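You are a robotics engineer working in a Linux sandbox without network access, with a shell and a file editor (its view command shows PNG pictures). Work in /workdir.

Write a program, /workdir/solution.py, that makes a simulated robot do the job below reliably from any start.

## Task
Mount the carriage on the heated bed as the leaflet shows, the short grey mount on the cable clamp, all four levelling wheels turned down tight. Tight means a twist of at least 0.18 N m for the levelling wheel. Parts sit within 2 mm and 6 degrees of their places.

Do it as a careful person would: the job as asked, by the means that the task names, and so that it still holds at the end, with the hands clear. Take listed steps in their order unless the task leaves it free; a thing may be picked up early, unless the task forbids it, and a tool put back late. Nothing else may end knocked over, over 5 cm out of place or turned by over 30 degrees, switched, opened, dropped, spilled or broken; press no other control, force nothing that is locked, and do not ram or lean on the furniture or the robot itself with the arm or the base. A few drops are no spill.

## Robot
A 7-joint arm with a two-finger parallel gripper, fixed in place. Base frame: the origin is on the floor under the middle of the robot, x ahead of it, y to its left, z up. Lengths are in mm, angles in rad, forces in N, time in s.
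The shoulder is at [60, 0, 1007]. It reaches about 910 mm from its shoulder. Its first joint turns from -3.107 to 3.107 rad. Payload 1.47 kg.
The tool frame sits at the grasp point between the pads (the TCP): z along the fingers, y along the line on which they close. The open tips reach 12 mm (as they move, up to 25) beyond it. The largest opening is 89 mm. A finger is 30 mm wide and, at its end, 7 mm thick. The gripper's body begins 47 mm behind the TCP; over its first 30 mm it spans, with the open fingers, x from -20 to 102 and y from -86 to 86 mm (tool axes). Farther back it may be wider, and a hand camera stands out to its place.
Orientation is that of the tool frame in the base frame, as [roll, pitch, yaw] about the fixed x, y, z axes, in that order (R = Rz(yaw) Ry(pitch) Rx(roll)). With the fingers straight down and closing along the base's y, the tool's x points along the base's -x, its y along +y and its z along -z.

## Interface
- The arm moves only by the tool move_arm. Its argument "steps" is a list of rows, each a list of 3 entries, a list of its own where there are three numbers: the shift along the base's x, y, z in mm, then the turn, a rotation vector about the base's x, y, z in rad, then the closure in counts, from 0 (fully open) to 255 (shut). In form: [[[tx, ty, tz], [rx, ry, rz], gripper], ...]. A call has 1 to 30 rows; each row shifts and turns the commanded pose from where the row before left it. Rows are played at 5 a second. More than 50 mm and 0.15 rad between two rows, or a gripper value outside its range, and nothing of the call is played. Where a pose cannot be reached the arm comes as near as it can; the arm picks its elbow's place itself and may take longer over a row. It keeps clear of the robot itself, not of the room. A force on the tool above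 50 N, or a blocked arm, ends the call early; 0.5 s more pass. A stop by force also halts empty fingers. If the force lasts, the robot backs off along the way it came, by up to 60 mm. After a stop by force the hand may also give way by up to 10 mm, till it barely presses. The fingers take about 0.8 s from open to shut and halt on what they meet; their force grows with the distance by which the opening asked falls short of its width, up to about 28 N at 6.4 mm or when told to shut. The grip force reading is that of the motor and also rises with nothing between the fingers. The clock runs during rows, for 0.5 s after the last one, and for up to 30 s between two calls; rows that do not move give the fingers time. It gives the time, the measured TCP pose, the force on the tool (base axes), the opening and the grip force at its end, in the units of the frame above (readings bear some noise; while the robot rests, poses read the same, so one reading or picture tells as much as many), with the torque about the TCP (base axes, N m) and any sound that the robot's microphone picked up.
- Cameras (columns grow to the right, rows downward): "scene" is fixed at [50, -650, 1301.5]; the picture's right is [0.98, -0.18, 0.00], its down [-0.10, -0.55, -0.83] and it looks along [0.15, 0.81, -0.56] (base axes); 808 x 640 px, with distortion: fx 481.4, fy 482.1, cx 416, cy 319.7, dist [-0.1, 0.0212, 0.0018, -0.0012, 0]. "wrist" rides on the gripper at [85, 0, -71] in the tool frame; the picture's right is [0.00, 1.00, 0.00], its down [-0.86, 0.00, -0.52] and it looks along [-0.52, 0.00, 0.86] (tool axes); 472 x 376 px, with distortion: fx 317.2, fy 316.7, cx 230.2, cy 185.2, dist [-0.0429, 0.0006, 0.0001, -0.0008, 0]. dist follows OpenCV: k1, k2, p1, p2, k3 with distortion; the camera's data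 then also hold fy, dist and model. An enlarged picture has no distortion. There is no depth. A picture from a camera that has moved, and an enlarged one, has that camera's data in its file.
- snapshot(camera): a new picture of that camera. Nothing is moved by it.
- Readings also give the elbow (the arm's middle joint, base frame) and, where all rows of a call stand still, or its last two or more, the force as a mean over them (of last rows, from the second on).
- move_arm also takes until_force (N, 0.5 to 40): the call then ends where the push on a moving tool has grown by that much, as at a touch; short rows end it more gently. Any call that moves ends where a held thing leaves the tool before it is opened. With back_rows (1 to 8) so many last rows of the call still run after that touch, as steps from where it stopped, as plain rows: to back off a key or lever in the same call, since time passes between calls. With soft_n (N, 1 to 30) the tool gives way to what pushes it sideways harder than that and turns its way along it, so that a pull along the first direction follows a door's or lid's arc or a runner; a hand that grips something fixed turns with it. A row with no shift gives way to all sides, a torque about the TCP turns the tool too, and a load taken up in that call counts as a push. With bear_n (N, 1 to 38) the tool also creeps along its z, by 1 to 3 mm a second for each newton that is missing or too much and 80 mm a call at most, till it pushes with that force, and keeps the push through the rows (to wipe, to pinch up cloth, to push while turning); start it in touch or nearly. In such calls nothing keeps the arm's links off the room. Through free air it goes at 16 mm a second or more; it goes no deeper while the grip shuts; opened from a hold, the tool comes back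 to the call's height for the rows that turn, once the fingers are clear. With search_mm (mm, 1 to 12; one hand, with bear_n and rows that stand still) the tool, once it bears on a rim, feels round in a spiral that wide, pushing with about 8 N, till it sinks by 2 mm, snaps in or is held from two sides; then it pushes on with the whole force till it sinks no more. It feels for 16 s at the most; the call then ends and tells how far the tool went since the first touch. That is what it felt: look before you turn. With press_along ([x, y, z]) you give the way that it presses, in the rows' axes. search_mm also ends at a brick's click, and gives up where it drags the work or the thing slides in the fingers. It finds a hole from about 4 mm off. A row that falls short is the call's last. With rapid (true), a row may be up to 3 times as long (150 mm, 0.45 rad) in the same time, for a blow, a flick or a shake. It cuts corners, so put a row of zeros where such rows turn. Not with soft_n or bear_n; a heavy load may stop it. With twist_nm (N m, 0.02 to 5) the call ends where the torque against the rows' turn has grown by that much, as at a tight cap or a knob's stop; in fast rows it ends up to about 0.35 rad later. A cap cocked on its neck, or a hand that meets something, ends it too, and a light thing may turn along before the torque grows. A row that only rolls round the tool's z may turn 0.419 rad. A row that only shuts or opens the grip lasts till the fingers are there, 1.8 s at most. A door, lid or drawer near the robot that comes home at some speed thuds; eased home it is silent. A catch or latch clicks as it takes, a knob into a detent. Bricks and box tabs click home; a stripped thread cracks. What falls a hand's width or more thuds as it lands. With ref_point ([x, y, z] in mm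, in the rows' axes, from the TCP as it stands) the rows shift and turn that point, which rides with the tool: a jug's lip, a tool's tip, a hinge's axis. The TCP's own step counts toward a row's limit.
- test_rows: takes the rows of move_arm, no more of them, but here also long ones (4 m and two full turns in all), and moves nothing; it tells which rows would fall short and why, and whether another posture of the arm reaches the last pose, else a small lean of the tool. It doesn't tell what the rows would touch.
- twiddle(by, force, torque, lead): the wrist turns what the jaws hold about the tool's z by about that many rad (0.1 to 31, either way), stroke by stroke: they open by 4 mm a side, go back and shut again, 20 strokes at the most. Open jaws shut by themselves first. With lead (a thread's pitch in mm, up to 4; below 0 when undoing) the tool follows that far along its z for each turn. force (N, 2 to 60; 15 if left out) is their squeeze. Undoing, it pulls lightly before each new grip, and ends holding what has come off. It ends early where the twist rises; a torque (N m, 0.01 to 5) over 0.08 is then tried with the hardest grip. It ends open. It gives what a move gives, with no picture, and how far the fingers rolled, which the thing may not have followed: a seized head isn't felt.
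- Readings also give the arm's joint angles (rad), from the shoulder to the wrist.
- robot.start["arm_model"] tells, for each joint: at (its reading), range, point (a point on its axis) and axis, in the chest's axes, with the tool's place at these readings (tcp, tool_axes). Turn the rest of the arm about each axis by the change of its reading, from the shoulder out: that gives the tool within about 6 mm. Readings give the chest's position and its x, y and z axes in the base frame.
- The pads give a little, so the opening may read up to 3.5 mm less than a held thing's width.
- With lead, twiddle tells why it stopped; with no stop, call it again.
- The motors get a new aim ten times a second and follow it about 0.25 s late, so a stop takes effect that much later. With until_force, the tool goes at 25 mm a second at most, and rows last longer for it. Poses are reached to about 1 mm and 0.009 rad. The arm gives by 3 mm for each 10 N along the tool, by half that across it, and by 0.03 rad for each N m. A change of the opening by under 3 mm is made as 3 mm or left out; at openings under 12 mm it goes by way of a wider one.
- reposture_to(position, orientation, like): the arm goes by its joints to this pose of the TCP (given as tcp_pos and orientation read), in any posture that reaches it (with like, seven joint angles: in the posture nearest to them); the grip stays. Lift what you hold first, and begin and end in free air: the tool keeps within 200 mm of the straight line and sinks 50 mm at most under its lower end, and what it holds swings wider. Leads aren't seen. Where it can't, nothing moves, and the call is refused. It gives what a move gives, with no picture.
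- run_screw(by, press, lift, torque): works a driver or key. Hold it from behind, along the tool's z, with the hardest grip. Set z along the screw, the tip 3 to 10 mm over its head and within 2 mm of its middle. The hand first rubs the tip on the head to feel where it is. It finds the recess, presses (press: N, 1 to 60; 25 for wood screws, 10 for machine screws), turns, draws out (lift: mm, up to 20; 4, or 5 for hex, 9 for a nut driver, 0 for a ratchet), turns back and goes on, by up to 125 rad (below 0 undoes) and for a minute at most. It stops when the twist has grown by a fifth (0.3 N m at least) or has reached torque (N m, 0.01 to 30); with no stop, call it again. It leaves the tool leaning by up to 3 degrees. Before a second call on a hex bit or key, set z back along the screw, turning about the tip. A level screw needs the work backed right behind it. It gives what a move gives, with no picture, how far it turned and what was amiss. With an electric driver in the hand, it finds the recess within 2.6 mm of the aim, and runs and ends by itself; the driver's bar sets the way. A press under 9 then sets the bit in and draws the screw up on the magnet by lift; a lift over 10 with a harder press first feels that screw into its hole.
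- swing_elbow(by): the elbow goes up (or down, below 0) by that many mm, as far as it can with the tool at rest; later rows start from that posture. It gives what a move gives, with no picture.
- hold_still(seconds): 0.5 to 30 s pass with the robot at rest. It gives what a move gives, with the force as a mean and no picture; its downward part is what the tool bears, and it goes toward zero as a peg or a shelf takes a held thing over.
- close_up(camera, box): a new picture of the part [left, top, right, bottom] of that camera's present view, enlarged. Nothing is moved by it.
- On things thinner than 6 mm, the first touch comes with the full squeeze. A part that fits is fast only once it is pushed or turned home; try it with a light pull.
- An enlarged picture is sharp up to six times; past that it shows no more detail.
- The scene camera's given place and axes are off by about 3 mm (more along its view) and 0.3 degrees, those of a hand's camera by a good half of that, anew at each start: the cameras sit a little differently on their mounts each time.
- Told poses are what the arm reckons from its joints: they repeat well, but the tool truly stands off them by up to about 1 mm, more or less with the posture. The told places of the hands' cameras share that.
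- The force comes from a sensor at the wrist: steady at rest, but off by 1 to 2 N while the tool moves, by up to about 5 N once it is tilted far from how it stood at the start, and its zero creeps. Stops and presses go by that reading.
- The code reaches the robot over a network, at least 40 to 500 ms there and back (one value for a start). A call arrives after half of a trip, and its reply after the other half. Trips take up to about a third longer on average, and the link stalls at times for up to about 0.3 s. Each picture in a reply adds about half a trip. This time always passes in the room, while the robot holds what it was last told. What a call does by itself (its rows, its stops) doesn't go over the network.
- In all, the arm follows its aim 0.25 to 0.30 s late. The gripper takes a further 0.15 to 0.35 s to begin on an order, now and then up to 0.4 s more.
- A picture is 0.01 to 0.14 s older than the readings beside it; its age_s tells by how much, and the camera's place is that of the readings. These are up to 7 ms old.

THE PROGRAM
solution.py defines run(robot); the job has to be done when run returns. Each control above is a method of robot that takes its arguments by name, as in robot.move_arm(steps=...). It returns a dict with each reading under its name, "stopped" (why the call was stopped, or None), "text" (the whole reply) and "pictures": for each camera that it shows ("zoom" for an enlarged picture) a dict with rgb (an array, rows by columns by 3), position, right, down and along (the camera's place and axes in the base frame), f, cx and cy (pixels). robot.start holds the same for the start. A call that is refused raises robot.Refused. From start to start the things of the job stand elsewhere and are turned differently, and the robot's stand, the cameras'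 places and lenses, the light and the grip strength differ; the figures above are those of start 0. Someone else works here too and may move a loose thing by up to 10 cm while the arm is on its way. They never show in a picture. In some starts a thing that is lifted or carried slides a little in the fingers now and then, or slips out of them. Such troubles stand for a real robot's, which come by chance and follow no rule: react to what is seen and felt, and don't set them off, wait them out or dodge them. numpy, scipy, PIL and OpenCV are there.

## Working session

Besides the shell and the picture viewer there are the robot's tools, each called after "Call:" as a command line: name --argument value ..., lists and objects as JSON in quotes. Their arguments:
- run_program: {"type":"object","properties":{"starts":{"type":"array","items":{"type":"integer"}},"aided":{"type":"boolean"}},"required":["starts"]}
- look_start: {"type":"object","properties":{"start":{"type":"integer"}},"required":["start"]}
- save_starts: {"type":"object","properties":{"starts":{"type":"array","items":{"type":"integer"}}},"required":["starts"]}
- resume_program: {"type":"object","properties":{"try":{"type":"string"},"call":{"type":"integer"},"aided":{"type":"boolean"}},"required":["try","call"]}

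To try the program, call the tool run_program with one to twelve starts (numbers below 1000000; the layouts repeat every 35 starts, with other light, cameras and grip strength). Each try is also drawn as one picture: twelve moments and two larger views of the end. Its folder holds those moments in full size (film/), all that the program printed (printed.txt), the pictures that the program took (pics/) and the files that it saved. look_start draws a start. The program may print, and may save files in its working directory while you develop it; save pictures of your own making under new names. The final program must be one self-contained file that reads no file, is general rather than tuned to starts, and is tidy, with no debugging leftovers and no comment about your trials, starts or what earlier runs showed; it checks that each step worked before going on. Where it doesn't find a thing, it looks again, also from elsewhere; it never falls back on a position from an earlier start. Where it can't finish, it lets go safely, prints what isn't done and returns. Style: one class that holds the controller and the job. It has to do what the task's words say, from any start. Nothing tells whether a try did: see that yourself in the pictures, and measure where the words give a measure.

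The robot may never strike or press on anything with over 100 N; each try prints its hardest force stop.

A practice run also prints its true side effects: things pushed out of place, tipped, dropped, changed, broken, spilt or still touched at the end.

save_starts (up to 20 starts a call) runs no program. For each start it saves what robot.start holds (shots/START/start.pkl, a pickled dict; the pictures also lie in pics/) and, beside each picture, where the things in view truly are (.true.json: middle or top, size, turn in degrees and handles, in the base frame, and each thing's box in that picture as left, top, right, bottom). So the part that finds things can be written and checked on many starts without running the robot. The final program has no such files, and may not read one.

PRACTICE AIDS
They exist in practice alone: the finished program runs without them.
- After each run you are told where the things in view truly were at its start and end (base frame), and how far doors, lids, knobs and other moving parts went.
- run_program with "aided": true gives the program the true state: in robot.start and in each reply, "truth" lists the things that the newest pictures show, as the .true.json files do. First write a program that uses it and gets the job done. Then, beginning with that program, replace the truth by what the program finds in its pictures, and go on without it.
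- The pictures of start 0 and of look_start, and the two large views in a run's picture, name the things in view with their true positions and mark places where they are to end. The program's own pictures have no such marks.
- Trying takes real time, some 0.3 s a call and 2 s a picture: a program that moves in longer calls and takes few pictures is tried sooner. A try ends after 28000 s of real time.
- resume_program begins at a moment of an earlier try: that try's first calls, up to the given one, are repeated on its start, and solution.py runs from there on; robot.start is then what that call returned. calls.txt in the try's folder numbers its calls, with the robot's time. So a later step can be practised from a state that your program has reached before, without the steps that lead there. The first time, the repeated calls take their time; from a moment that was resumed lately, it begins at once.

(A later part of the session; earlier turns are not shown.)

View /workdir/my/sheet.png

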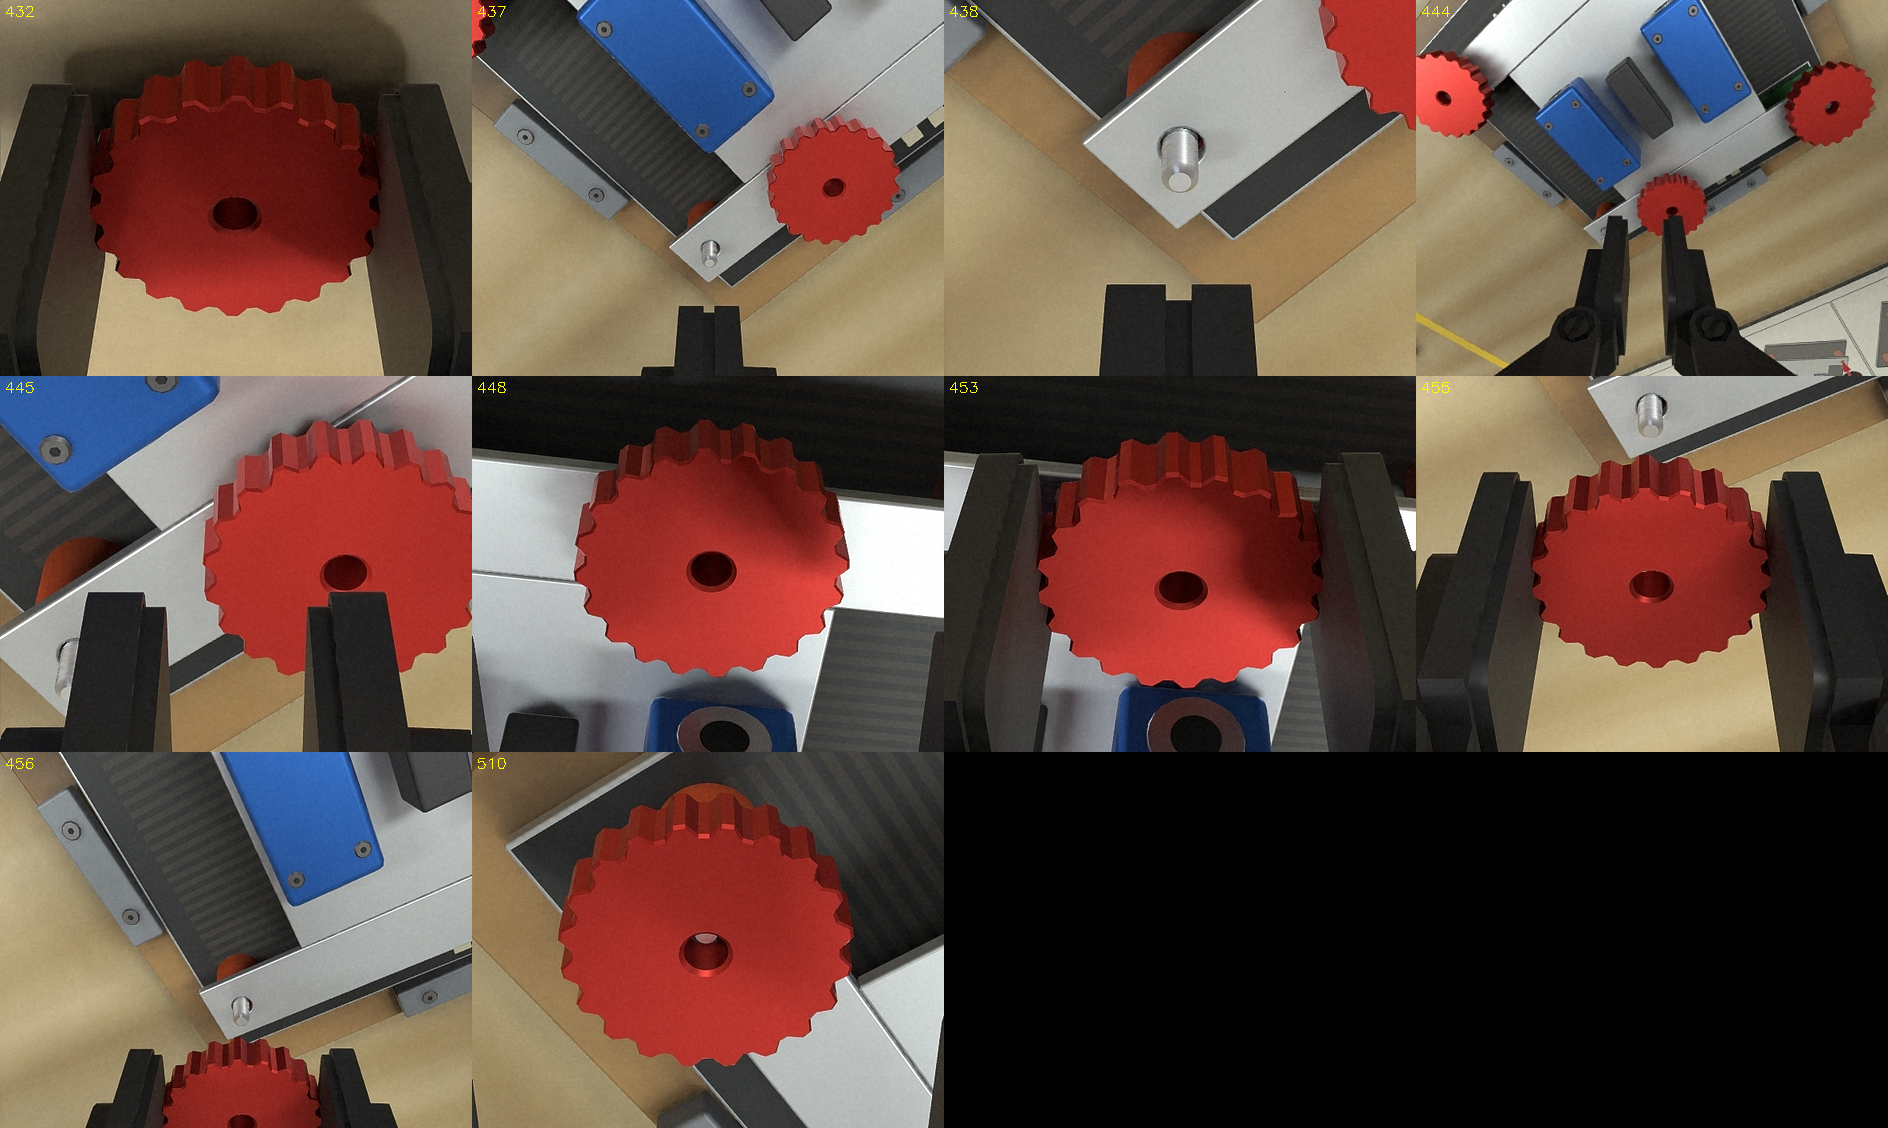

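```bash
cd /workdir && sed -n 3,32p runs/015_start8/printed.txt | cut -c1-200; echo; sed -n 34,98p runs/015_start5/printed.txt | cut -c1-170; echo; sed -n 74,92p runs/015_start20/printed.txt | cut -c1-200
```

```text
  53.4 #41 measure cable clamp [548.37 138.1  740.28] lean 0.0 q 0.77 share 0.85 score 0.82 [(1.22, 0.0), (0.92, 3.14), (0.91, 3.14), (0.77, 0.0)]
  59.0 #44 again [-0.59 -0.02 -0.01] 0.79 headroom 413.49 j7 2.42 spare 240.84 lean 0.0 18.0 room 12.74
  64.0 #47 gripped 18.0 21.6 [-0.1, 0.1, -0.1]
  64.0 #48 in hand [-30.81  -0.13  28.58] 0.84
  68.5 #50 grasp 18.0 moved 0.07 0.83
  68.5 #51 track [ 0.24 -0.51 -0.  ] -45.03 0.99
  71.8 #53 settled [ 0.09 -0.01 31.59]
  76.1 #54 lowered [ 0.74  0.21 -0.09] [-0.8, -0.7, 2.8] False
  79.3 #57 track [ 0.27  0.11 -0.  ] -44.96 0.99
  79.3 #58 height cable clamp [1.85 0.36 2.27] [-0.   -0.    0.01] 0.8 0.81
Trying again: the cable clamp is not down on its seat
  85.5 #62 track [-0.44  0.38  0.  ] -44.91 0.97
  85.5 #63 height cable clamp [1.52 0.54 2.51] [-0.   -0.    0.01] 0.78 0.81
  90.1 #67 measure cable clamp [492.25 473.42 740.32] lean 0.0 q 0.87 share 0.78 score 0.84 [(1.28, 0.0), (1.26, 3.14), (1.21, 3.1), (1.21, 0.04)]
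  96.3 #70 again [ 0.16 -0.33 -0.  ] 0.79 headroom 94.98 j7 1.66 spare 81.85 lean 0.0 18.0 room -4.02
Trying again: the fingers met something on their way to the cable clamp
 105.8 #77 track [ 0.11 -0.67 -0.  ] -44.96 0.98
 105.8 #78 height cable clamp [1.37 0.35 2.24] [-0.   -0.    0.01] 0.79 0.82
 110.5 #82 measure cable clamp [471.86 495.75 754.42] lean 0.0 q 0.79 share 0.84 score 0.78 [(1.21, 0.0), (1.19, 3.14), (1.16, 0.01), (1.03, 3.12)]
 121.3 #85 again [-0.6   0.7   0.21] 0.79 headroom 103.97 j7 -1.53 spare 81.78 lean 0.0 18.0 room 12.87
 126.7 #88 gripped 18.0 21.9 [0.0, 0.1, 0.0]
 126.7 #89 in hand [31.18  0.05 28.04] 0.78
 129.2 #91 grasp 18.0 moved 0.39 0.84
 129.2 #92 track [-0.16  0.33 -0.  ] -45.1 0.97
 135.0 #96 settled [-0.54  0.05 32.28]
 139.2 #97 lowered [0.16 0.87 0.61] [-0.3, -0.1, 4.0] False
 142.9 #100 track [0.03 0.14 0.  ] -44.99 0.98
 142.9 #101 height cable clamp [-0.64  0.86  1.58] [ 0.    0.   -0.01] 0.82 0.8
 148.6 #105 measure short mount [625.42 331.41 748.33] lean 1.57 q 0.15 share 1.0 score 0.62 [(0.45, 1.57), (0.45, 0.0), (0.43, 1.57), (0.35, 0.37)]
 148.6 #106 measure short mount [528.93 358.59 762.34] lean 1.57 q 0.25 share 1.0 score 0.6 [(0.55, 1.57), (0.47, 1.57), (0.47, 1.61), (0.43, 1.57)]

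 142.0 #116 measure tall mount [396.97 506.65 740.71] lean 0.0 q 0.87 share 0.97 score 0.89 [(1.35, 0.0), (1.23, 0.0), (1.23, 0.0), (0.71, 1.57)]
 145.8 #119 again [-0.04 -0.13  0.08] 0.85 headroom 187.76 j7 0.03 spare 115.98 lean 0.0 16.0 room 20.0
 151.4 #123 gripped 14.5 28.7 [0.0, 0.2, -0.1]
 151.4 #124 in hand [-0.54 -0.09 28.69] 0.89
 154.0 #126 grasp 14.5 moved 0.03 0.9
 154.0 #127 track [ 0.29  0.34 -0.  ] -44.85 0.95
 154.0 #127 screw [-0.37 -0.31  0.  ] 0.93
 155.1 #128 settled [ 0.32 -0.09 31.59]
 156.7 #129 lowered [ 0.31  0.1  27.19] [0.0, 0.1, 0.2] True
   # 130 move_arm ['the tool went since the first touch: [-0.2, 2.8, 0.0]']
 176.2 #130 searched [-0.29  3.    0.09] [-3.3, -4.7, 5.7] None
 179.4 #133 track [-0.07  2.   -0.  ] -45.62 0.98
 179.4 #134 height tall mount [-0.48  0.93  1.64] [-0. -0. -0.] 0.86 0.82
 183.9 #138 measure tall mount [412.76 560.11 740.71] lean 0.0 q 0.87 share 0.97 score 0.89 [(1.36, 0.0), (1.24, 0.0), (1.23, 0.0), (0.72, 1.57)]
 188.0 #141 again [0.28 0.05 0.07] 0.83 headroom 138.65 j7 0.05 spare 62.53 lean 0.0 16.0 room 20.0
 192.7 #144 gripped 14.5 28.3 [0.0, 0.2, 0.4]
 192.7 #145 in hand [-0.72 -0.05 29.19] 0.89
 196.0 #147 grasp 14.5 moved 0.04 0.88
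 196.0 #148 track [ 0.32 -0.16 -0.  ] -45.69 0.98
 196.0 #148 screw [-0.61 -0.15  0.  ] 0.93
 198.1 #150 settled [ 0.23  0.28 32.5 ]
 199.9 #151 lowered [-0.59  0.35 27.  ] [-0.2, -0.2, 0.1] True
   # 152 move_arm ['the tool went since the first touch: [0.8, -3.5, 0.1]', 'stopped in row 5: it sank and bears again, or is held from two sides; the commanded pose is n
 210.0 #152 searched [ 0.21 -3.05 -0.1 ] [0.5, 1.0, 1.1] stopped in row 5: it sank and bears again, or is held from two sides; the commanded pose is now the measured one
 212.6 #155 track [ 0.17 -2.34  0.  ] -45.03 0.97
 212.6 #156 height tall mount [0.85 0.29 1.85] [-0.  0. -0.] 0.91 0.81
 220.5 #160 measure tall mount [542.54 539.46 740.72] lean 0.0 q 0.77 share 0.98 score 0.94 [(1.28, 0.0), (1.16, 0.0), (0.8, 0.4), (0.73, 1.57)]
 228.5 #163 again [0.17 0.34 0.07] 0.87 headroom 90.37 j7 -1.12 spare 13.58 lean 0.12 16.0 room 17.41
 233.1 #166 gripped 15.2 28.2 [0.2, 0.5, 0.2]
 233.1 #167 in hand [-2.68 -0.09 30.36] 0.92
 233.1 #167 free place [414.22 558.63 771.1 ] 22.33 30.0
 246.3 #175 measure tall mount [414.65 560.52 740.71] lean 0.0 q 0.87 share 0.97 score 0.87 [(1.34, 0.0), (1.24, 0.0), (1.23, 0.0), (0.7, 1.57)]
 250.2 #178 again [-0.3   0.07  0.07] 0.84 headroom 137.03 j7 0.05 spare 61.17 lean 0.0 16.0 room 20.0
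 254.7 #181 gripped 15.2 27.1 [-0.2, 0.4, 0.2]
 254.7 #182 in hand [-0.3  -0.08 28.96] 0.87
 258.7 #184 grasp 15.2 moved 0.03 0.93
 258.7 #185 track [-0.07 -0.81 -0.  ] -44.8 0.97
 258.7 #185 screw [0.05 0.21 0.  ] 0.89
 263.3 #188 settled [ 0.03 -0.04 32.03]
 264.9 #189 lowered [ 0.16  0.13 27.23] [0.2, 0.9, 0.4] True
   # 190 move_arm ['the tool went since the first touch: [-0.5, 0.1, -27.4]', 'stopped in row 5: it sank and bears again, or is held from two sides; the commanded pose is
 269.1 #190 searched [-0.14  0.13 -0.17] [-0.2, 0.4, 0.9] stopped in row 5: it sank and bears again, or is held from two sides; the commanded pose is now the measured one
 271.9 #193 track [-0.04  0.43  0.  ] -44.93 0.98
 271.9 #194 height tall mount [1.36 0.04 1.47] [ 0.  0. -0.] 0.91 0.82
 276.8 #198 measure carriage [647.11 157.7  739.85] lean 0.0 q 0.75 share 0.77 score 0.64 [(1.11, 0.0), (1.11, 0.0), (0.69, 0.0), (0.61, 0.0)]
 282.4 #201 again [-0.22 -0.06 -0.  ] 0.81 headroom 306.36 j7 2.23 spare 116.8 lean 0.0 82.0 room 2.31
 288.6 #205 gripped 82.1 27.9 [-0.4, 0.0, 0.2]
 288.6 #206 in hand [-0.46 -0.21 21.75] 0.72
   # 207 move_arm ['stopped in row 5: the held thing left the tool; the commanded pose is now the measured one']
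Trying again: the carriage slipped out of the fingers
 296.2 #213 measure carriage [647.81 155.38 740.15] lean 0.0 q 0.76 share 0.78 score 0.79 [(1.2, 0.0), (1.19, 0.0), (1.13, 0.0), (1.12, 0.0)]
 301.1 #216 again [ 0.01  0.44 -0.24] 0.79 headroom 307.53 j7 2.22 spare 116.72 lean 0.0 82.0 room 20.0
 305.9 #219 gripped 82.1 27.4 [-0.2, 0.4, 0.3]
 305.9 #220 in hand [-0.52 -0.23 21.41] 0.72
 311.7 #222 grasp 82.1 moved 0.16 0.73
 311.7 #223 track [ 0.43  0.04 -0.01] -44.9 0.79
 321.0 #232 settled [ 0.52  0.38 13.99]
 322.4 #233 lowered [ 0.57  0.37 10.29] [-0.6, 0.2, -1.8] True
   # 234 move_arm ['the tool went since the first touch: [-0.7, -0.4, -10.9]', 'stopped in row 5: it sank and bears again, or is held from two sides; the commanded pose i
 326.1 #234 searched [ 0.37  0.27 -0.41] [0.3, 0.6, -1.2] stopped in row 5: it sank and bears again, or is held from two sides; the commanded pose is now the measured one
 328.9 #237 track [-0.53  0.62 -0.01] -44.82 0.81
 328.9 #238 height carriage [0.88 0.76 0.1 ] [-0. -0.  0.] 0.78 0.78
 334.2 #242 measure levelling wheel [415.75 395.59 740.78] lean 0.0 q 0.91 share 1.0 score 0.81 [(1.3, 0.0), (0.88, 2.87), (0.87, 0.49), (0.86, 0.15)]
 340.3 #245 again [ 0.28 -0.05  0.14] 0.86 headroom 259.33 j7 0.66 spare 192.49 lean 0.0 38.0 room 10.39
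 346.3 #250 gripped 37.5 27.3 [0.2, 0.5, 0.0]

 306.4 #193 height carriage [ 0.08  0.49 -0.7 ] [ 0.  0. -0.] 0.77 0.78
 312.7 #197 measure levelling wheel [448.13 193.53 740.66] lean 0.0 q 0.89 share 1.0 score 0.78 [(1.28, 0.0), (1.23, 0.01), (1.19, 0.02), (0.87, 3.14)]
 319.1 #200 again [-0.28  0.05  0.11] 0.87 headroom 347.86 j7 -0.48 spare 291.19 lean 0.0 38.0 room 10.08
 324.5 #203 gripped 37.2 26.9 [-0.1, -0.2, -0.2]
 324.5 #204 in hand [ 0.18 -0.22 26.8 ] 0.91
   # 205 move_arm ['stopped in row 5: the held thing left the tool; the commanded pose is now the measured one']
Trying again: the levelling wheel slipped out of the fingers
 333.3 #211 measure levelling wheel [416.69 224.41 740.69] lean 0.0 q 0.89 share 1.0 score 0.86 [(1.31, 0.0), (0.92, 2.86), (0.92, 0.15), (0.91, 0.35)]
 340.1 #214 again [-0.34  0.08  0.12] 0.89 headroom 352.63 j7 -0.75 spare 303.47 lean 0.0 38.0 room 20.0
 345.4 #217 gripped 37.2 28.0 [0.2, -0.4, -0.2]
 345.4 #218 in hand [-0.46 -0.19 27.19] 0.89
 350.5 #220 grasp 37.2 moved 0.03 0.9
 350.5 #221 track [ 0.61 -0.17  0.  ] -44.61 0.98
 350.5 #221 screw [0.06 0.17 0.  ] 0.94
 352.8 #222 settled [ 0.14 -0.24 10.62]
 354.8 #223 lowered [ 0.71 -0.11  5.22] [-0.2, 0.1, 0.7] True
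 365.7 #226 thread 2.45 depth 3.68 [0.9, -0.6, 3.0] [0.0, 0.02, 0.04]
 371.7 #229 wheel [-0.38 -0.14  4.8 ] 0.0 0.88 [ 0.33  0.84  0.56  1.39 -0.47  1.04 -2.2 ]
 385.7 #234 wheel [-0.21  0.07  4.04] 0.0 0.88 [ 0.33  0.85  0.56  1.39 -0.48  1.05 -2.2 ]
```

```bash
cd /workdir && python3 - <<'E'
import re,glob,numpy as np
for f in sorted(glob.glob('runs/015*/printed.txt')):
    t=open(f).read(); out=[]
    for nm in ('cable clamp','short mount','tall mount','carriage','levelling wheel'):
        z=[float(m.split()[2]) for m in re.findall(r'height '+nm+r' \[([^\]]*)\] \[[^\]]*\] 0\.[6-9]',t)]
        out.append(nm[:5]+str(np.round(z,1)))
    print(f[5:16],re.search(r'bed \[[^\]]*\]',t)[0],*out)
E
```

```text
015_start1/ bed [657.09 304.7  753.52] cable[1.1] short[1.2] tall [1.5 1.2 1.7] carri[-0.4] level[1.1 1.2 1.6 1.2]
015_start11 bed [622.48 268.3  754.32] cable[1.5] short[1.7] tall [1.6 1.2 1.1] carri[-0.1] level[1.1 0.9 1.6 1. ]
015_start13 bed [529.97 199.79 754.02] cable[1.] short[1.3] tall [1.  1.4 0.9] carri[-0.7] level[0.7 0.7 1.  1.4]
015_start20 bed [551.45 339.69 754.52] cable[1.6] short[1.3] tall [1.6 1.7 1.6] carri[-0.7] level[1.7 1.2 1.6 1.3]
015_start5/ bed [586.87 374.68 754.62] cable[0.] short[1.4] tall [1.6 1.8 1.5] carri[0.1] level[1.4 0.8 1.2 1.7]
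015_start8/ bed [481.08 410.13 754.32] cable[2.3 2.5 2.2 1.6] short[1.4] tall [1.7 1.3 1.6] carri[-0.2] level[1.  0.5 1.1 1.1]
```

```bash
cd /workdir; ls; ls my src; wc -l src/*.py solution.py
```

```text
__pycache__
my
pics
runs
shots
solution.py
src
start0
my:
ba.py
base.py
build.sh
c_old.py
col.py
lay.py
leaflet.png
m_scene0.png
m_scene1.png
m_wrist.png
mont.py
o1.py
o2.py
ov.py
replay.py
rl.py
sheet.png
sheet2.png
showlog.py
sol.py
src_v1
t1.py
t2.py
t3.py
t4.py
t5.py
t6.py
t7.py
t8.py

src:
a_vision.py
b_find.py
c_job.py
dev.py
   480 src/a_vision.py
   146 src/b_find.py
   779 src/c_job.py
    33 src/dev.py
  1438 solution.py
  2876 total
```

```bash
cd /workdir; cat src/a_vision.py
```

```text
"""Assembles the printer bed of the leaflet: cable clamp, mounts, carriage, levelling wheels.

Lengths are in mm and angles in rad. Poses are 4 x 4 matrices in the robot's base frame.
Things are found by colour and then measured by fitting the edges of their shapes to the
pictures of the hand's camera, which is calibrated on the bed at the outset.
"""
from types import SimpleNamespace

import cv2
import numpy as np
from scipy.spatial.transform import Rotation

inv = np.linalg.inv


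# ---------------------------------------------------------------- poses

def frame(place=(0, 0, 0), turn=(0, 0, 0)):
    pose = np.eye(4)
    pose[:3, :3] = Rotation.from_rotvec(turn).as_matrix()
    pose[:3, 3] = place
    return pose


def level(place, yaw=0.0):
    return frame(place, (0, 0, yaw))


def hand(place, yaw):
    """Tool pose with the fingers straight down; at yaw 0 the camera looks along +x."""
    return level(place, yaw) @ np.diag([-1.0, 1.0, -1.0, 1.0])


def leaning(pose, lean):
    """A tool pose with the fingers swung toward the camera's side."""
    return pose @ frame(turn=(0, lean, 0))


def lifted(pose, height):
    return frame((0, 0, height)) @ pose


def turned(pose, centre, angle):
    """A pose turned clockwise about an upright axis."""
    return frame(centre) @ level((0, 0, 0), -angle) @ frame(-centre) @ pose


def carry(pose, points):
    return np.asarray(points, float) @ pose[:3, :3].T + pose[:3, 3]


def yaw_of(pose):
    return np.arctan2(-pose[0, 1], pose[1, 1])


def lean_of(pose):
    return np.arccos(np.clip(pose[2, 2], -1, 1))


def turn_between(start, end):
    return Rotation.from_matrix(end[:3, :3] @ start[:3, :3].T).as_rotvec()


def wrap(angle):
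    return (angle + np.pi) % (2 * np.pi) - np.pi


def length(vectors):
    return np.linalg.norm(vectors, axis=-1)


def circle(count):
    angles = np.arange(count) * 2 * np.pi / count
    return np.c_[np.cos(angles), np.sin(angles), np.zeros(count)]


# ---------------------------------------------------------------- shapes

def box(x, y, z, colour):
    low, high = np.array([x, y, z], float).T
    return SimpleNamespace(centre=(low + high) / 2, half=(high - low) / 2, round=False, colour=colour)


def can(x, y, radius, z, colour):
    solid = box((x - radius, x + radius), (y - radius, y + radius), z, colour)
    solid.round = True
    return solid


def rim(solid, side, inset=0.0):
    """Corners of a solid's top (side 1) or bottom (side -1)."""
    plan = circle(32) if solid.round else np.array([[1, 1, 0], [-1, 1, 0], [-1, -1, 0], [1, -1, 0]])
    return solid.centre + (plan + (0, 0, side)) * (solid.half - inset)


def corners(solid):
    return np.vstack([rim(solid, 1), rim(solid, -1)])


def loop(points):
    return list(zip(points, np.roll(points, -1, axis=0)))


def ring(x, y, z, radius):
    return loop((x, y, z) + radius * circle(20))


def lines_of(solids, bevel=0.5):
    """The edges of solids; a bevelled rim has two."""
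    lines = []
    for solid in solids:
        for side in (-1, 1):
            lines += loop(rim(solid, side, (bevel, bevel, 0))) + loop(rim(solid, side, (0, 0, bevel)))
        if not solid.round:
            lines += zip(rim(solid, 1), rim(solid, -1))
    return lines


def dots_on(lines, spacing):
    """Points along straight lines, and the direction of the line at each."""
    points, ways = [np.zeros((0, 3))], [np.zeros((0, 3))]
    for start, end in lines:
        span = length(end - start)
        count = max(1, int(span / spacing))
        points.append(start + np.outer((np.arange(count) + 0.5) / count, end - start))
        ways.append(np.tile((end - start) / span, (count, 1)))
    return np.vstack(points), np.vstack(ways)


def shape(name, solids, lines=(), spacing=1.5, smooth=(), **more):
    """A thing's solids and edges; the smooth solids also show their flanks as edges."""
    points, ways = dots_on(lines, spacing)
    hull = np.vstack([corners(solid) for solid in solids])
    return SimpleNamespace(name=name, solids=solids, points=points, ways=ways, spacing=spacing, smooth=smooth,
                           hull=hull, middle=(hull.min(0) + hull.max(0)) / 2, **more)


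def part(name, solids, lines, colour, holds, rests, holes=((0, 0, 0),), phases=(0.0,), **more):
    """A loose part, with its origin on its underside.

    Each hold is a place for the finger tips, the hand's yaw and the width between the fingers; the
    first serves for mounting. The part may come to rest turned by any of rests. Phases are the
    turns about its axis that look different.
    """
    turns = np.arange(0, 2 * np.pi, 0.1) if len(holes) == 1 else (0, np.pi)
    holds = [(np.array(place, float), yaw + turn, width) for place, yaw, width in holds for turn in turns]
    return shape(name, solids, lines, colour=colour, holds=holds, width=holds[0][2], rests=rests,
                 holes=np.array(holes, float), phases=phases, round=len(holes) == 1, **more)


SCREWS = np.array([[-68.0, 54, 0], [-68, -54, 0], [68, -54, 0], [68, 54, 0]])
SCREW_TOP = 29.0
PITCH = 0.8
BENCH_BELOW_BED = 14.0
PLATE = 81.5
BOARD = 97.5
CABLE_MARK = np.array([[-76.0, 43, 0], [-76, 65, 0], [-21, 65, 0], [-21, 43, 0]])
LEAFLET_WIDTH, LEAFLET_HEIGHT, LEAFLET_LEAN = 420.0, 270.0, 0.42


def bed_shape():
    """The bed in its holder; the origin is the middle of its top, and y points to the leaflet."""
    plate = box((-PLATE, PLATE), (-PLATE, PLATE), (-4, 0), "black")
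    solids = [plate, box((-BOARD, BOARD), (-BOARD, BOARD), (-BENCH_BELOW_BED, -4), "wood")]
    for side in (-1, 1):
        across = sorted((83.5 * side, 94.5 * side))
        solids += [box((-25, 25), across, (-4, 2), "grey"), box(across, (-25, 25), (-4, 2), "grey")]
    solids += [can(x, y, 2.5, (0, SCREW_TOP - 1), "grey") for x, y, _ in SCREWS]
    return shape("heated bed", solids, loop(rim(plate, 1)), 2.5)


def screw_shape():
    solids = [can(0, 0, 2.5, (SCREW_TOP - 8, SCREW_TOP - 1), "grey")]
    return shape("screw", solids, ring(0, 0, SCREW_TOP, 1.5) + loop(rim(solids[0], 1)), 0.6, solids)


def clamp_shape():
    solids = [box((-9, 22), (-9, 9), (0, 3), "green"), box((22, 46), (-9, 9), (0, 13), "green")]
    lines = lines_of(solids) + ring(0, 0, 3, 3.1) + ring(34, 0, 13, 3) + ring(0, 0, 0, 3.1) + ring(34, 0, 0, 3)
    lines += [(np.array([x, -9, 13.3]), np.array([x, 9, 13.3])) for x in (24.5, 27.5, 40.5, 43.5)]
    return part("cable clamp", solids, lines, "green", [((31, 0, 3), 0, 18.0), ((34, 0, 5), np.pi / 2, 24.0)],
                rests=[(quarter * np.pi / 2, 0, 0) for quarter in range(4)], holes=[(0, 0, 0), (34, 0, 0)])


def mount_shape(name, height, colour):
    solids = [can(0, 0, 8, (0, height), colour)]
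    lines = lines_of(solids) + ring(0, 0, height, 3.5) + ring(0, 0, 0, 3.5)
    return part(name, solids, lines, colour, [((0, 0, 4), 0, 16.0)], smooth=solids,
                rests=[(0, lean, 0) for lean in (0, 0.4, np.pi / 2)])


def carriage_shape():
    solids = [box((-44, 44), (-44, 44), (0, 3), "grey"), box((-6, 6), (-17, 17), (3, 21), "black")]
    for side in (-1, 1):
        solids += [box((-78, 78), sorted((44 * side, 64 * side)), (0, 3), "grey"),
                   box(sorted((17 * side, 41 * side)), (-24, 24), (3, 23), "blue")]
    lines = lines_of(solids[2:]) + loop(rim(solids[0], 1))
    for x, y, _ in SCREWS:
        lines += ring(x, y, 3, 3.2)
    holds = [((0, 0, 6), np.pi / 2, 82.0), ((-27, 0, 6), 0, 48.0), ((27, 0, 6), 0, 48.0)]
    return part("carriage", solids, lines, "blue", holds, rests=[(0, 0, 0)], holes=SCREWS, spacing=3.0)


def wheel_shape():
    solids = [can(0, 0, 17.2, (4, 12.6), "red"), can(0, 0, 6, (0, 4), "red")]
    teeth = circle(80) * np.tile([18.9, 18.9, 17.3, 17.3], 20)[:, None]
    lines = loop(teeth * 0.985 + (0, 0, 12.8)) + loop(teeth + (0, 0, 4.2))
    lines += ring(0, 0, 13, 3.3) + ring(0, 0, 0, 3.3) + ring(0, 0, 0, 6)
    return part("levelling wheel", solids, lines, "red", [((0, 0, 3), 0, 38.0)], phases=np.arange(4) * np.pi / 40,
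                rests=[(0, lean, 0) for lean in (0, 0.35, np.pi / 2, np.pi - 0.35, np.pi)])


def finger_reach(opening):
    """How far the finger tips stand beyond the TCP."""
    return np.interp(opening, [0, 19, 33, 47, 68, 82, 89], [24.4, 25.3, 24.7, 23.4, 20.0, 15.5, 12.0])


def grip_at(place, yaw, width, lean=0.0):
    """The tool pose with the finger tips at a place; leaning fingers grip toward their lower corner."""
    aside = 16 * lean
    rise = (15 - aside) * np.sin(lean) - 3 * lean
    return leaning(hand(place + (0, 0, rise), yaw), lean) @ frame((aside, 0, -finger_reach(width)))


def finger_shape(opening):
    tip, inner = finger_reach(opening), opening / 2 - 0.5
    solids = []
    for side in (-1, 1):
        for near, far, start, end in ((inner, inner + 8.5, 60, -0.5), (inner, inner + 16, 60, 16),
                                      (inner + 2, inner + 26, 60, 33), (inner + 8, 90, 100, 45)):
            solids.append(box((-17, 17), sorted((near * side, far * side)), (tip - start, tip - end), "black"))
    return shape("fingers", solids)


BED = bed_shape()
SCREW = screw_shape()
CLAMP = clamp_shape()
SHORT_MOUNT = mount_shape("short mount", 15.0, "grey")
TALL_MOUNT = mount_shape("tall mount", 18.0, "orange")
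CARRIAGE = carriage_shape()
WHEEL = wheel_shape()


def surface_under(things, points, floor):
    """The height of the upright (shape, pose) pairs, or of the floor, at some places."""
    heights = np.full(len(points), floor)
    for thing, pose in things:
        local = carry(inv(pose), points)
        for solid in thing.solids:
            offsets = np.abs(local - solid.centre)[:, :2] / (solid.half[:2] + 1)
            inside = (length(offsets) if solid.round else offsets.max(1)) < 1
            heights[inside] = np.maximum(heights[inside], pose[2, 3] + solid.centre[2] + solid.half[2])
    return heights


def hidden(thing, pose, points, eye):
    """Which points does the thing hide from the eye?"""
    back = inv(pose)
    points = carry(back, points)
    rays = carry(back, eye) - points + 1e-9
    hit = np.zeros(len(points), bool)
    for solid in thing.solids:
        half, start = solid.half - 0.15, points - solid.centre
        walls = np.stack([(-half - start) / rays, (half - start) / rays])
        near, far = walls.min(0).max(1), walls.max(0).min(1)
        if solid.round:
            a, b = (rays[:, :2] ** 2).sum(1), (rays * start)[:, :2].sum(1)
            root = np.sqrt(np.maximum(b * b - a * ((start[:, :2] ** 2).sum(1) - half[0] ** 2), 0))
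            near, far = np.maximum(near, (-b - root) / a), np.minimum(far, (-b + root) / a)
        hit |= far > np.maximum(near, 0)
    return hit


def outline(thing, pose, eye):
    """Points and directions of a thing's edges, with the flanks of its round solids."""
    flanks = []
    for solid in thing.smooth:
        x, y, _ = carry(inv(pose), eye) - solid.centre
        spread = np.arccos(min(1.0, solid.half[0] / max(np.hypot(x, y), 1e-6)))
        for angle in np.arctan2(y, x) + np.array([-spread, spread]):
            flanks.append([solid.centre + solid.half * (np.cos(angle), np.sin(angle), end) for end in (-1, 1)])
    points, ways = dots_on(flanks, thing.spacing)
    return carry(pose, np.vstack([thing.points, points])), np.vstack([thing.ways, ways]) @ pose[:3, :3].T


# ---------------------------------------------------------------- pictures

# log(red / green) and log(green / blue), counted from those of the bench's wood
HUES = [("wood", 0.0, 0.0), ("wood", 0.12, 0.08), ("wood", 0.05, 0.45), ("grey", -0.10, -0.23),
        ("green", -0.65, 0.30), ("blue", -0.60, -0.70), ("orange", 0.48, 0.14), ("orange", 0.85, 0.25),
        ("red", 1.05, -0.14), ("red", 0.60, -0.20)]


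def view_of(picture, screens=()):
    """A picture without distortion; screens are the (shape, pose) pairs that may hide things in it."""
    eye = np.eye(4)
    axes = np.c_[picture["right"], picture["down"], picture["along"]]
    eye[:3, :3], eye[:3, 3] = Rotation.from_matrix(axes).as_matrix(), picture["position"]
    f, cx, cy = picture["f"], picture["cx"], picture["cy"]
    rgb = np.ascontiguousarray(picture["rgb"][..., :3])
    if picture.get("dist") is not None:
        lens = np.array([[f, 0, cx], [0, picture.get("fy", f), cy], [0, 0, 1]])
        rgb = cv2.undistort(rgb, lens, np.array(picture["dist"], float), None,
                            np.array([[f, 0, cx], [0, f, cy], [0, 0, 1]]))
    return SimpleNamespace(rgb=rgb.astype(np.float32), eye=eye, f=f, centre=np.array([cx, cy]),
                           size=np.array(rgb.shape[1::-1]), screens=list(screens))


def project(view, points):
    local = carry(inv(view.eye), points)
    return view.centre + view.f * local[..., :2] / np.maximum(local[..., 2:], 1.0)


def on_plane(view, pixels, height):
    flat = (np.asarray(pixels, float) - view.centre) / view.f
    rays = np.concatenate([flat, np.ones_like(flat[..., :1])], -1) @ view.eye[:3, :3].T
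    return view.eye[:3, 3] + rays * (height - view.eye[2, 3]) / np.minimum(rays[..., 2:], -1e-3)


def in_view(view, points, border=2):
    pixels = project(view, points)
    return np.all((pixels > border) & (pixels < view.size - 1 - border), -1)


def sample(image, pixels):
    pixels = np.clip(pixels, -1e4, 1e4).astype(np.float32)
    return cv2.remap(image, pixels[..., 0], pixels[..., 1], cv2.INTER_LINEAR)


def silhouette(view, things, shades=None, grow=0.0):
    """What the (shape, pose) pairs cover in a picture, or only their solids of some colours."""
    mask = np.zeros(view.size[::-1], np.uint8)
    for thing, pose in things:
        for solid in thing.solids:
            if shades is None or solid.colour in shades:
                points = solid.centre + (corners(solid) - solid.centre) * (1 + grow / solid.half)
                pixels = np.clip(project(view, carry(pose, points)), -8000, 8000)
                cv2.fillConvexPoly(mask, cv2.convexHull(np.int32(pixels * 8)), 1, shift=3)
    return mask > 0


def tones(rgb):
    """Two hues and the brightness of each pixel, as logarithms."""
    logs = np.log(rgb + 8)
    return np.stack([logs[..., 0] - logs[..., 1], logs[..., 1] - logs[..., 2], logs.mean(-1)], -1)


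def wood_tone(rgb):
    """The tones of the wood in a picture of the bench."""
    tone = tones(cv2.GaussianBlur(rgb, (0, 0), 1.5)).reshape(-1, 3)
    warm = (np.abs(tone[:, 0] - 0.07) < 0.2) & (np.abs(tone[:, 1] - 0.27) < 0.17) & (tone[:, 2] > 4.3)
    return np.median(tone[warm], 0) if warm.sum() > 500 else np.array([0.07, 0.25, 5.0])


def colours(rgb, wood):
    """A mask for each colour name."""
    tone = tones(cv2.GaussianBlur(rgb, (0, 0), 1.0)) - wood
    nearest = np.argmin([(tone[..., 0] - a) ** 2 + (tone[..., 1] - b) ** 2 for _, a, b in HUES], 0)
    masks = {name: np.isin(nearest, [i for i, hue in enumerate(HUES) if hue[0] == name]) for name, _, _ in HUES}
    masks["bright"] = tone[..., 2]
    return masks


def opened(mask, size):
    size = max(1, int(size)) | 1
    disc = cv2.getStructuringElement(cv2.MORPH_ELLIPSE, (size, size))
    return cv2.morphologyEx(mask.astype(np.uint8), cv2.MORPH_OPEN, disc) > 0


def grown(mask, size):
    return cv2.distanceTransform((~mask).astype(np.uint8), cv2.DIST_L2, 3) <= size


def blobs(mask, least=10):
    """The connected parts of a mask, each with its holes filled."""
    for contour in cv2.findContours(mask.astype(np.uint8), cv2.RETR_EXTERNAL, cv2.CHAIN_APPROX_NONE)[0]:
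        if cv2.contourArea(contour) >= least:
            yield cv2.drawContours(np.zeros(mask.shape, np.uint8), [contour], -1, 1, -1) > 0


def middle_of(mask):
    moments = cv2.moments(mask.astype(np.uint8), True)
    return np.array([moments["m10"], moments["m01"]]) / max(moments["m00"], 1)


# ---------------------------------------------------------------- edge fitting

def match_edges(view, thing, pose, span):
    """Seeks each visible edge point of a thing in the picture, up to span mm to either side.

    Gives the points, the directions of the search, the gaps to the edges found and their weights.
    """
    eye = view.eye[:3, 3]
    points, ways = outline(thing, pose, eye)
    across = np.cross(points - eye, ways)
    seen = in_view(view, points, 4) & (length(across) > 0.3 * length(points - eye))
    for screen, place in [(thing, pose)] + view.screens:
        seen[seen] = ~hidden(screen, place, points[seen], eye)
    points, ways, across = points[seen], ways[seen], across[seen] / length(across[seen])[:, None]
    if len(points) < 8:
        return points, across, np.zeros(len(points)), np.zeros(len(points))
    pixel = np.median(length(points - eye)) / view.f
    span = max(span, 2.5 * pixel)
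    offsets = np.linspace(-span, span, 25)
    blur = max(0.8, span / 12 / pixel)
    smooth = cv2.GaussianBlur(view.rgb, (0, 0), blur)
    probes = points[:, None] + offsets[:, None] * across[:, None]
    profile = np.mean([sample(smooth, project(view, probes + shift * thing.spacing * ways[:, None]))
                       for shift in (-0.3, 0, 0.3)], 0)
    slope = np.gradient(profile, axis=1) * pixel / (span / 12) * np.hypot(blur, 1.2)
    grey = slope.mean(-1, keepdims=True)
    strength = length(slope - 0.6 * grey) / (np.median(profile, axis=(1, 2))[:, None] + 40)
    strength *= in_view(view, probes, 1)
    if thing is BED:
        strength *= grey[..., 0] > 0
    left, here, right = strength[:, :-2], strength[:, 1:-1], strength[:, 2:]
    merit = here * (here >= left) * (here >= right) * np.exp(-(offsets[1:-1] / (0.7 * span)) ** 2)
    rows, best = np.arange(len(points)), merit.argmax(1)
    left, here, right = left[rows, best], here[rows, best], right[rows, best]
    fine = np.clip(0.5 * (right - left) / np.maximum(2 * here - left - right, 1e-9), -0.5, 0.5)
    weights = np.clip((here - 0.008) / 0.025, 0, 1) * (merit[rows, best] > 0)
    return points, across, offsets[best + 1] + fine * span / 12, weights


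def robust_step(jacobian, gaps, weights, drift, spread, scale):
    """A Gauss-Newton step that discounts stray edges and is drawn back by the prior."""
    step = np.zeros(len(spread))
    for width in (3 * scale, 1.5 * scale, scale, scale):
        weight = weights / (1 + ((gaps - jacobian @ step) / width) ** 2) / (4 * scale) ** 2
        normal = jacobian.T @ (jacobian * weight[:, None]) + np.diag(spread ** -2.0)
        step = np.linalg.solve(normal, jacobian.T @ (weight * gaps) - drift / spread ** 2)
    return step


def fit(view, thing, pose, spread, spans=(3, 2, 1.2, 0.7, 0.7), axes=np.eye(3)):
    """Refines a pose; spread is how far it may shift along and turn about the given axes.

    Gives the pose and the share of its edges that the picture bears out.
    """
    spread, drift = np.array(spread, float), np.zeros(6)
    for span in spans:
        points, across, gaps, weights = match_edges(view, thing, pose, span)
        middle = carry(pose, thing.middle)
        jacobian = np.c_[across @ axes, np.cross(points - middle, across) @ axes]
        step = robust_step(jacobian, gaps, weights, drift, spread, span / 5)
        drift += step
        pose = frame(middle + axes @ step[:3], axes @ step[3:]) @ frame(-middle) @ pose
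    if len(gaps) < 8:
        return pose, 0.0
    near = max(0.3, 0.8 * length(middle - view.eye[:3, 3]) / view.f)
    return pose, float(np.mean(weights * np.exp(-((gaps - jacobian @ step) / near) ** 2 / 2)))


def best_fit(view, thing, poses, spread, **options):
    return max((fit(view, thing, pose, spread, **options) for pose in poses), key=lambda found: found[1])


def phases_of(thing, pose):
    return [pose @ level((0, 0, 0), phase) for phase in thing.phases]


def calibrate(views, bed):
    """Fits the bed's pose and the error of the camera's mount to views from several sides."""
    told, mount, drift = [view.eye for view in views], np.eye(4), np.zeros(12)
    spread = np.array([30, 30, 30, 1e-3, 1e-3, 0.2, 2, 2, 2, 0.004, 0.004, 0.004])
    for span in (5, 4, 2.5, 1.5, 1.5, 1.5):
        rows = []
        for view in views:
            points, across, gaps, weights = match_edges(view, BED, bed, span)
            axes = view.eye[:3, :3]
            rows.append(np.c_[across, np.cross(points - bed[:3, 3], across), -across @ axes,
                              -np.cross(points - view.eye[:3, 3], across) @ axes, gaps, weights])
        rows = np.vstack(rows)
        step = robust_step(rows[:, :12], rows[:, 12], rows[:, 13], drift, spread, span / 3)
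        drift += step
        bed = level(bed[:3, 3] + step[:3], yaw_of(bed) + step[5])
        mount = mount @ frame(step[6:9], step[9:])
        for view, eye in zip(views, told):
            view.eye = eye @ mount
    return bed, mount
```

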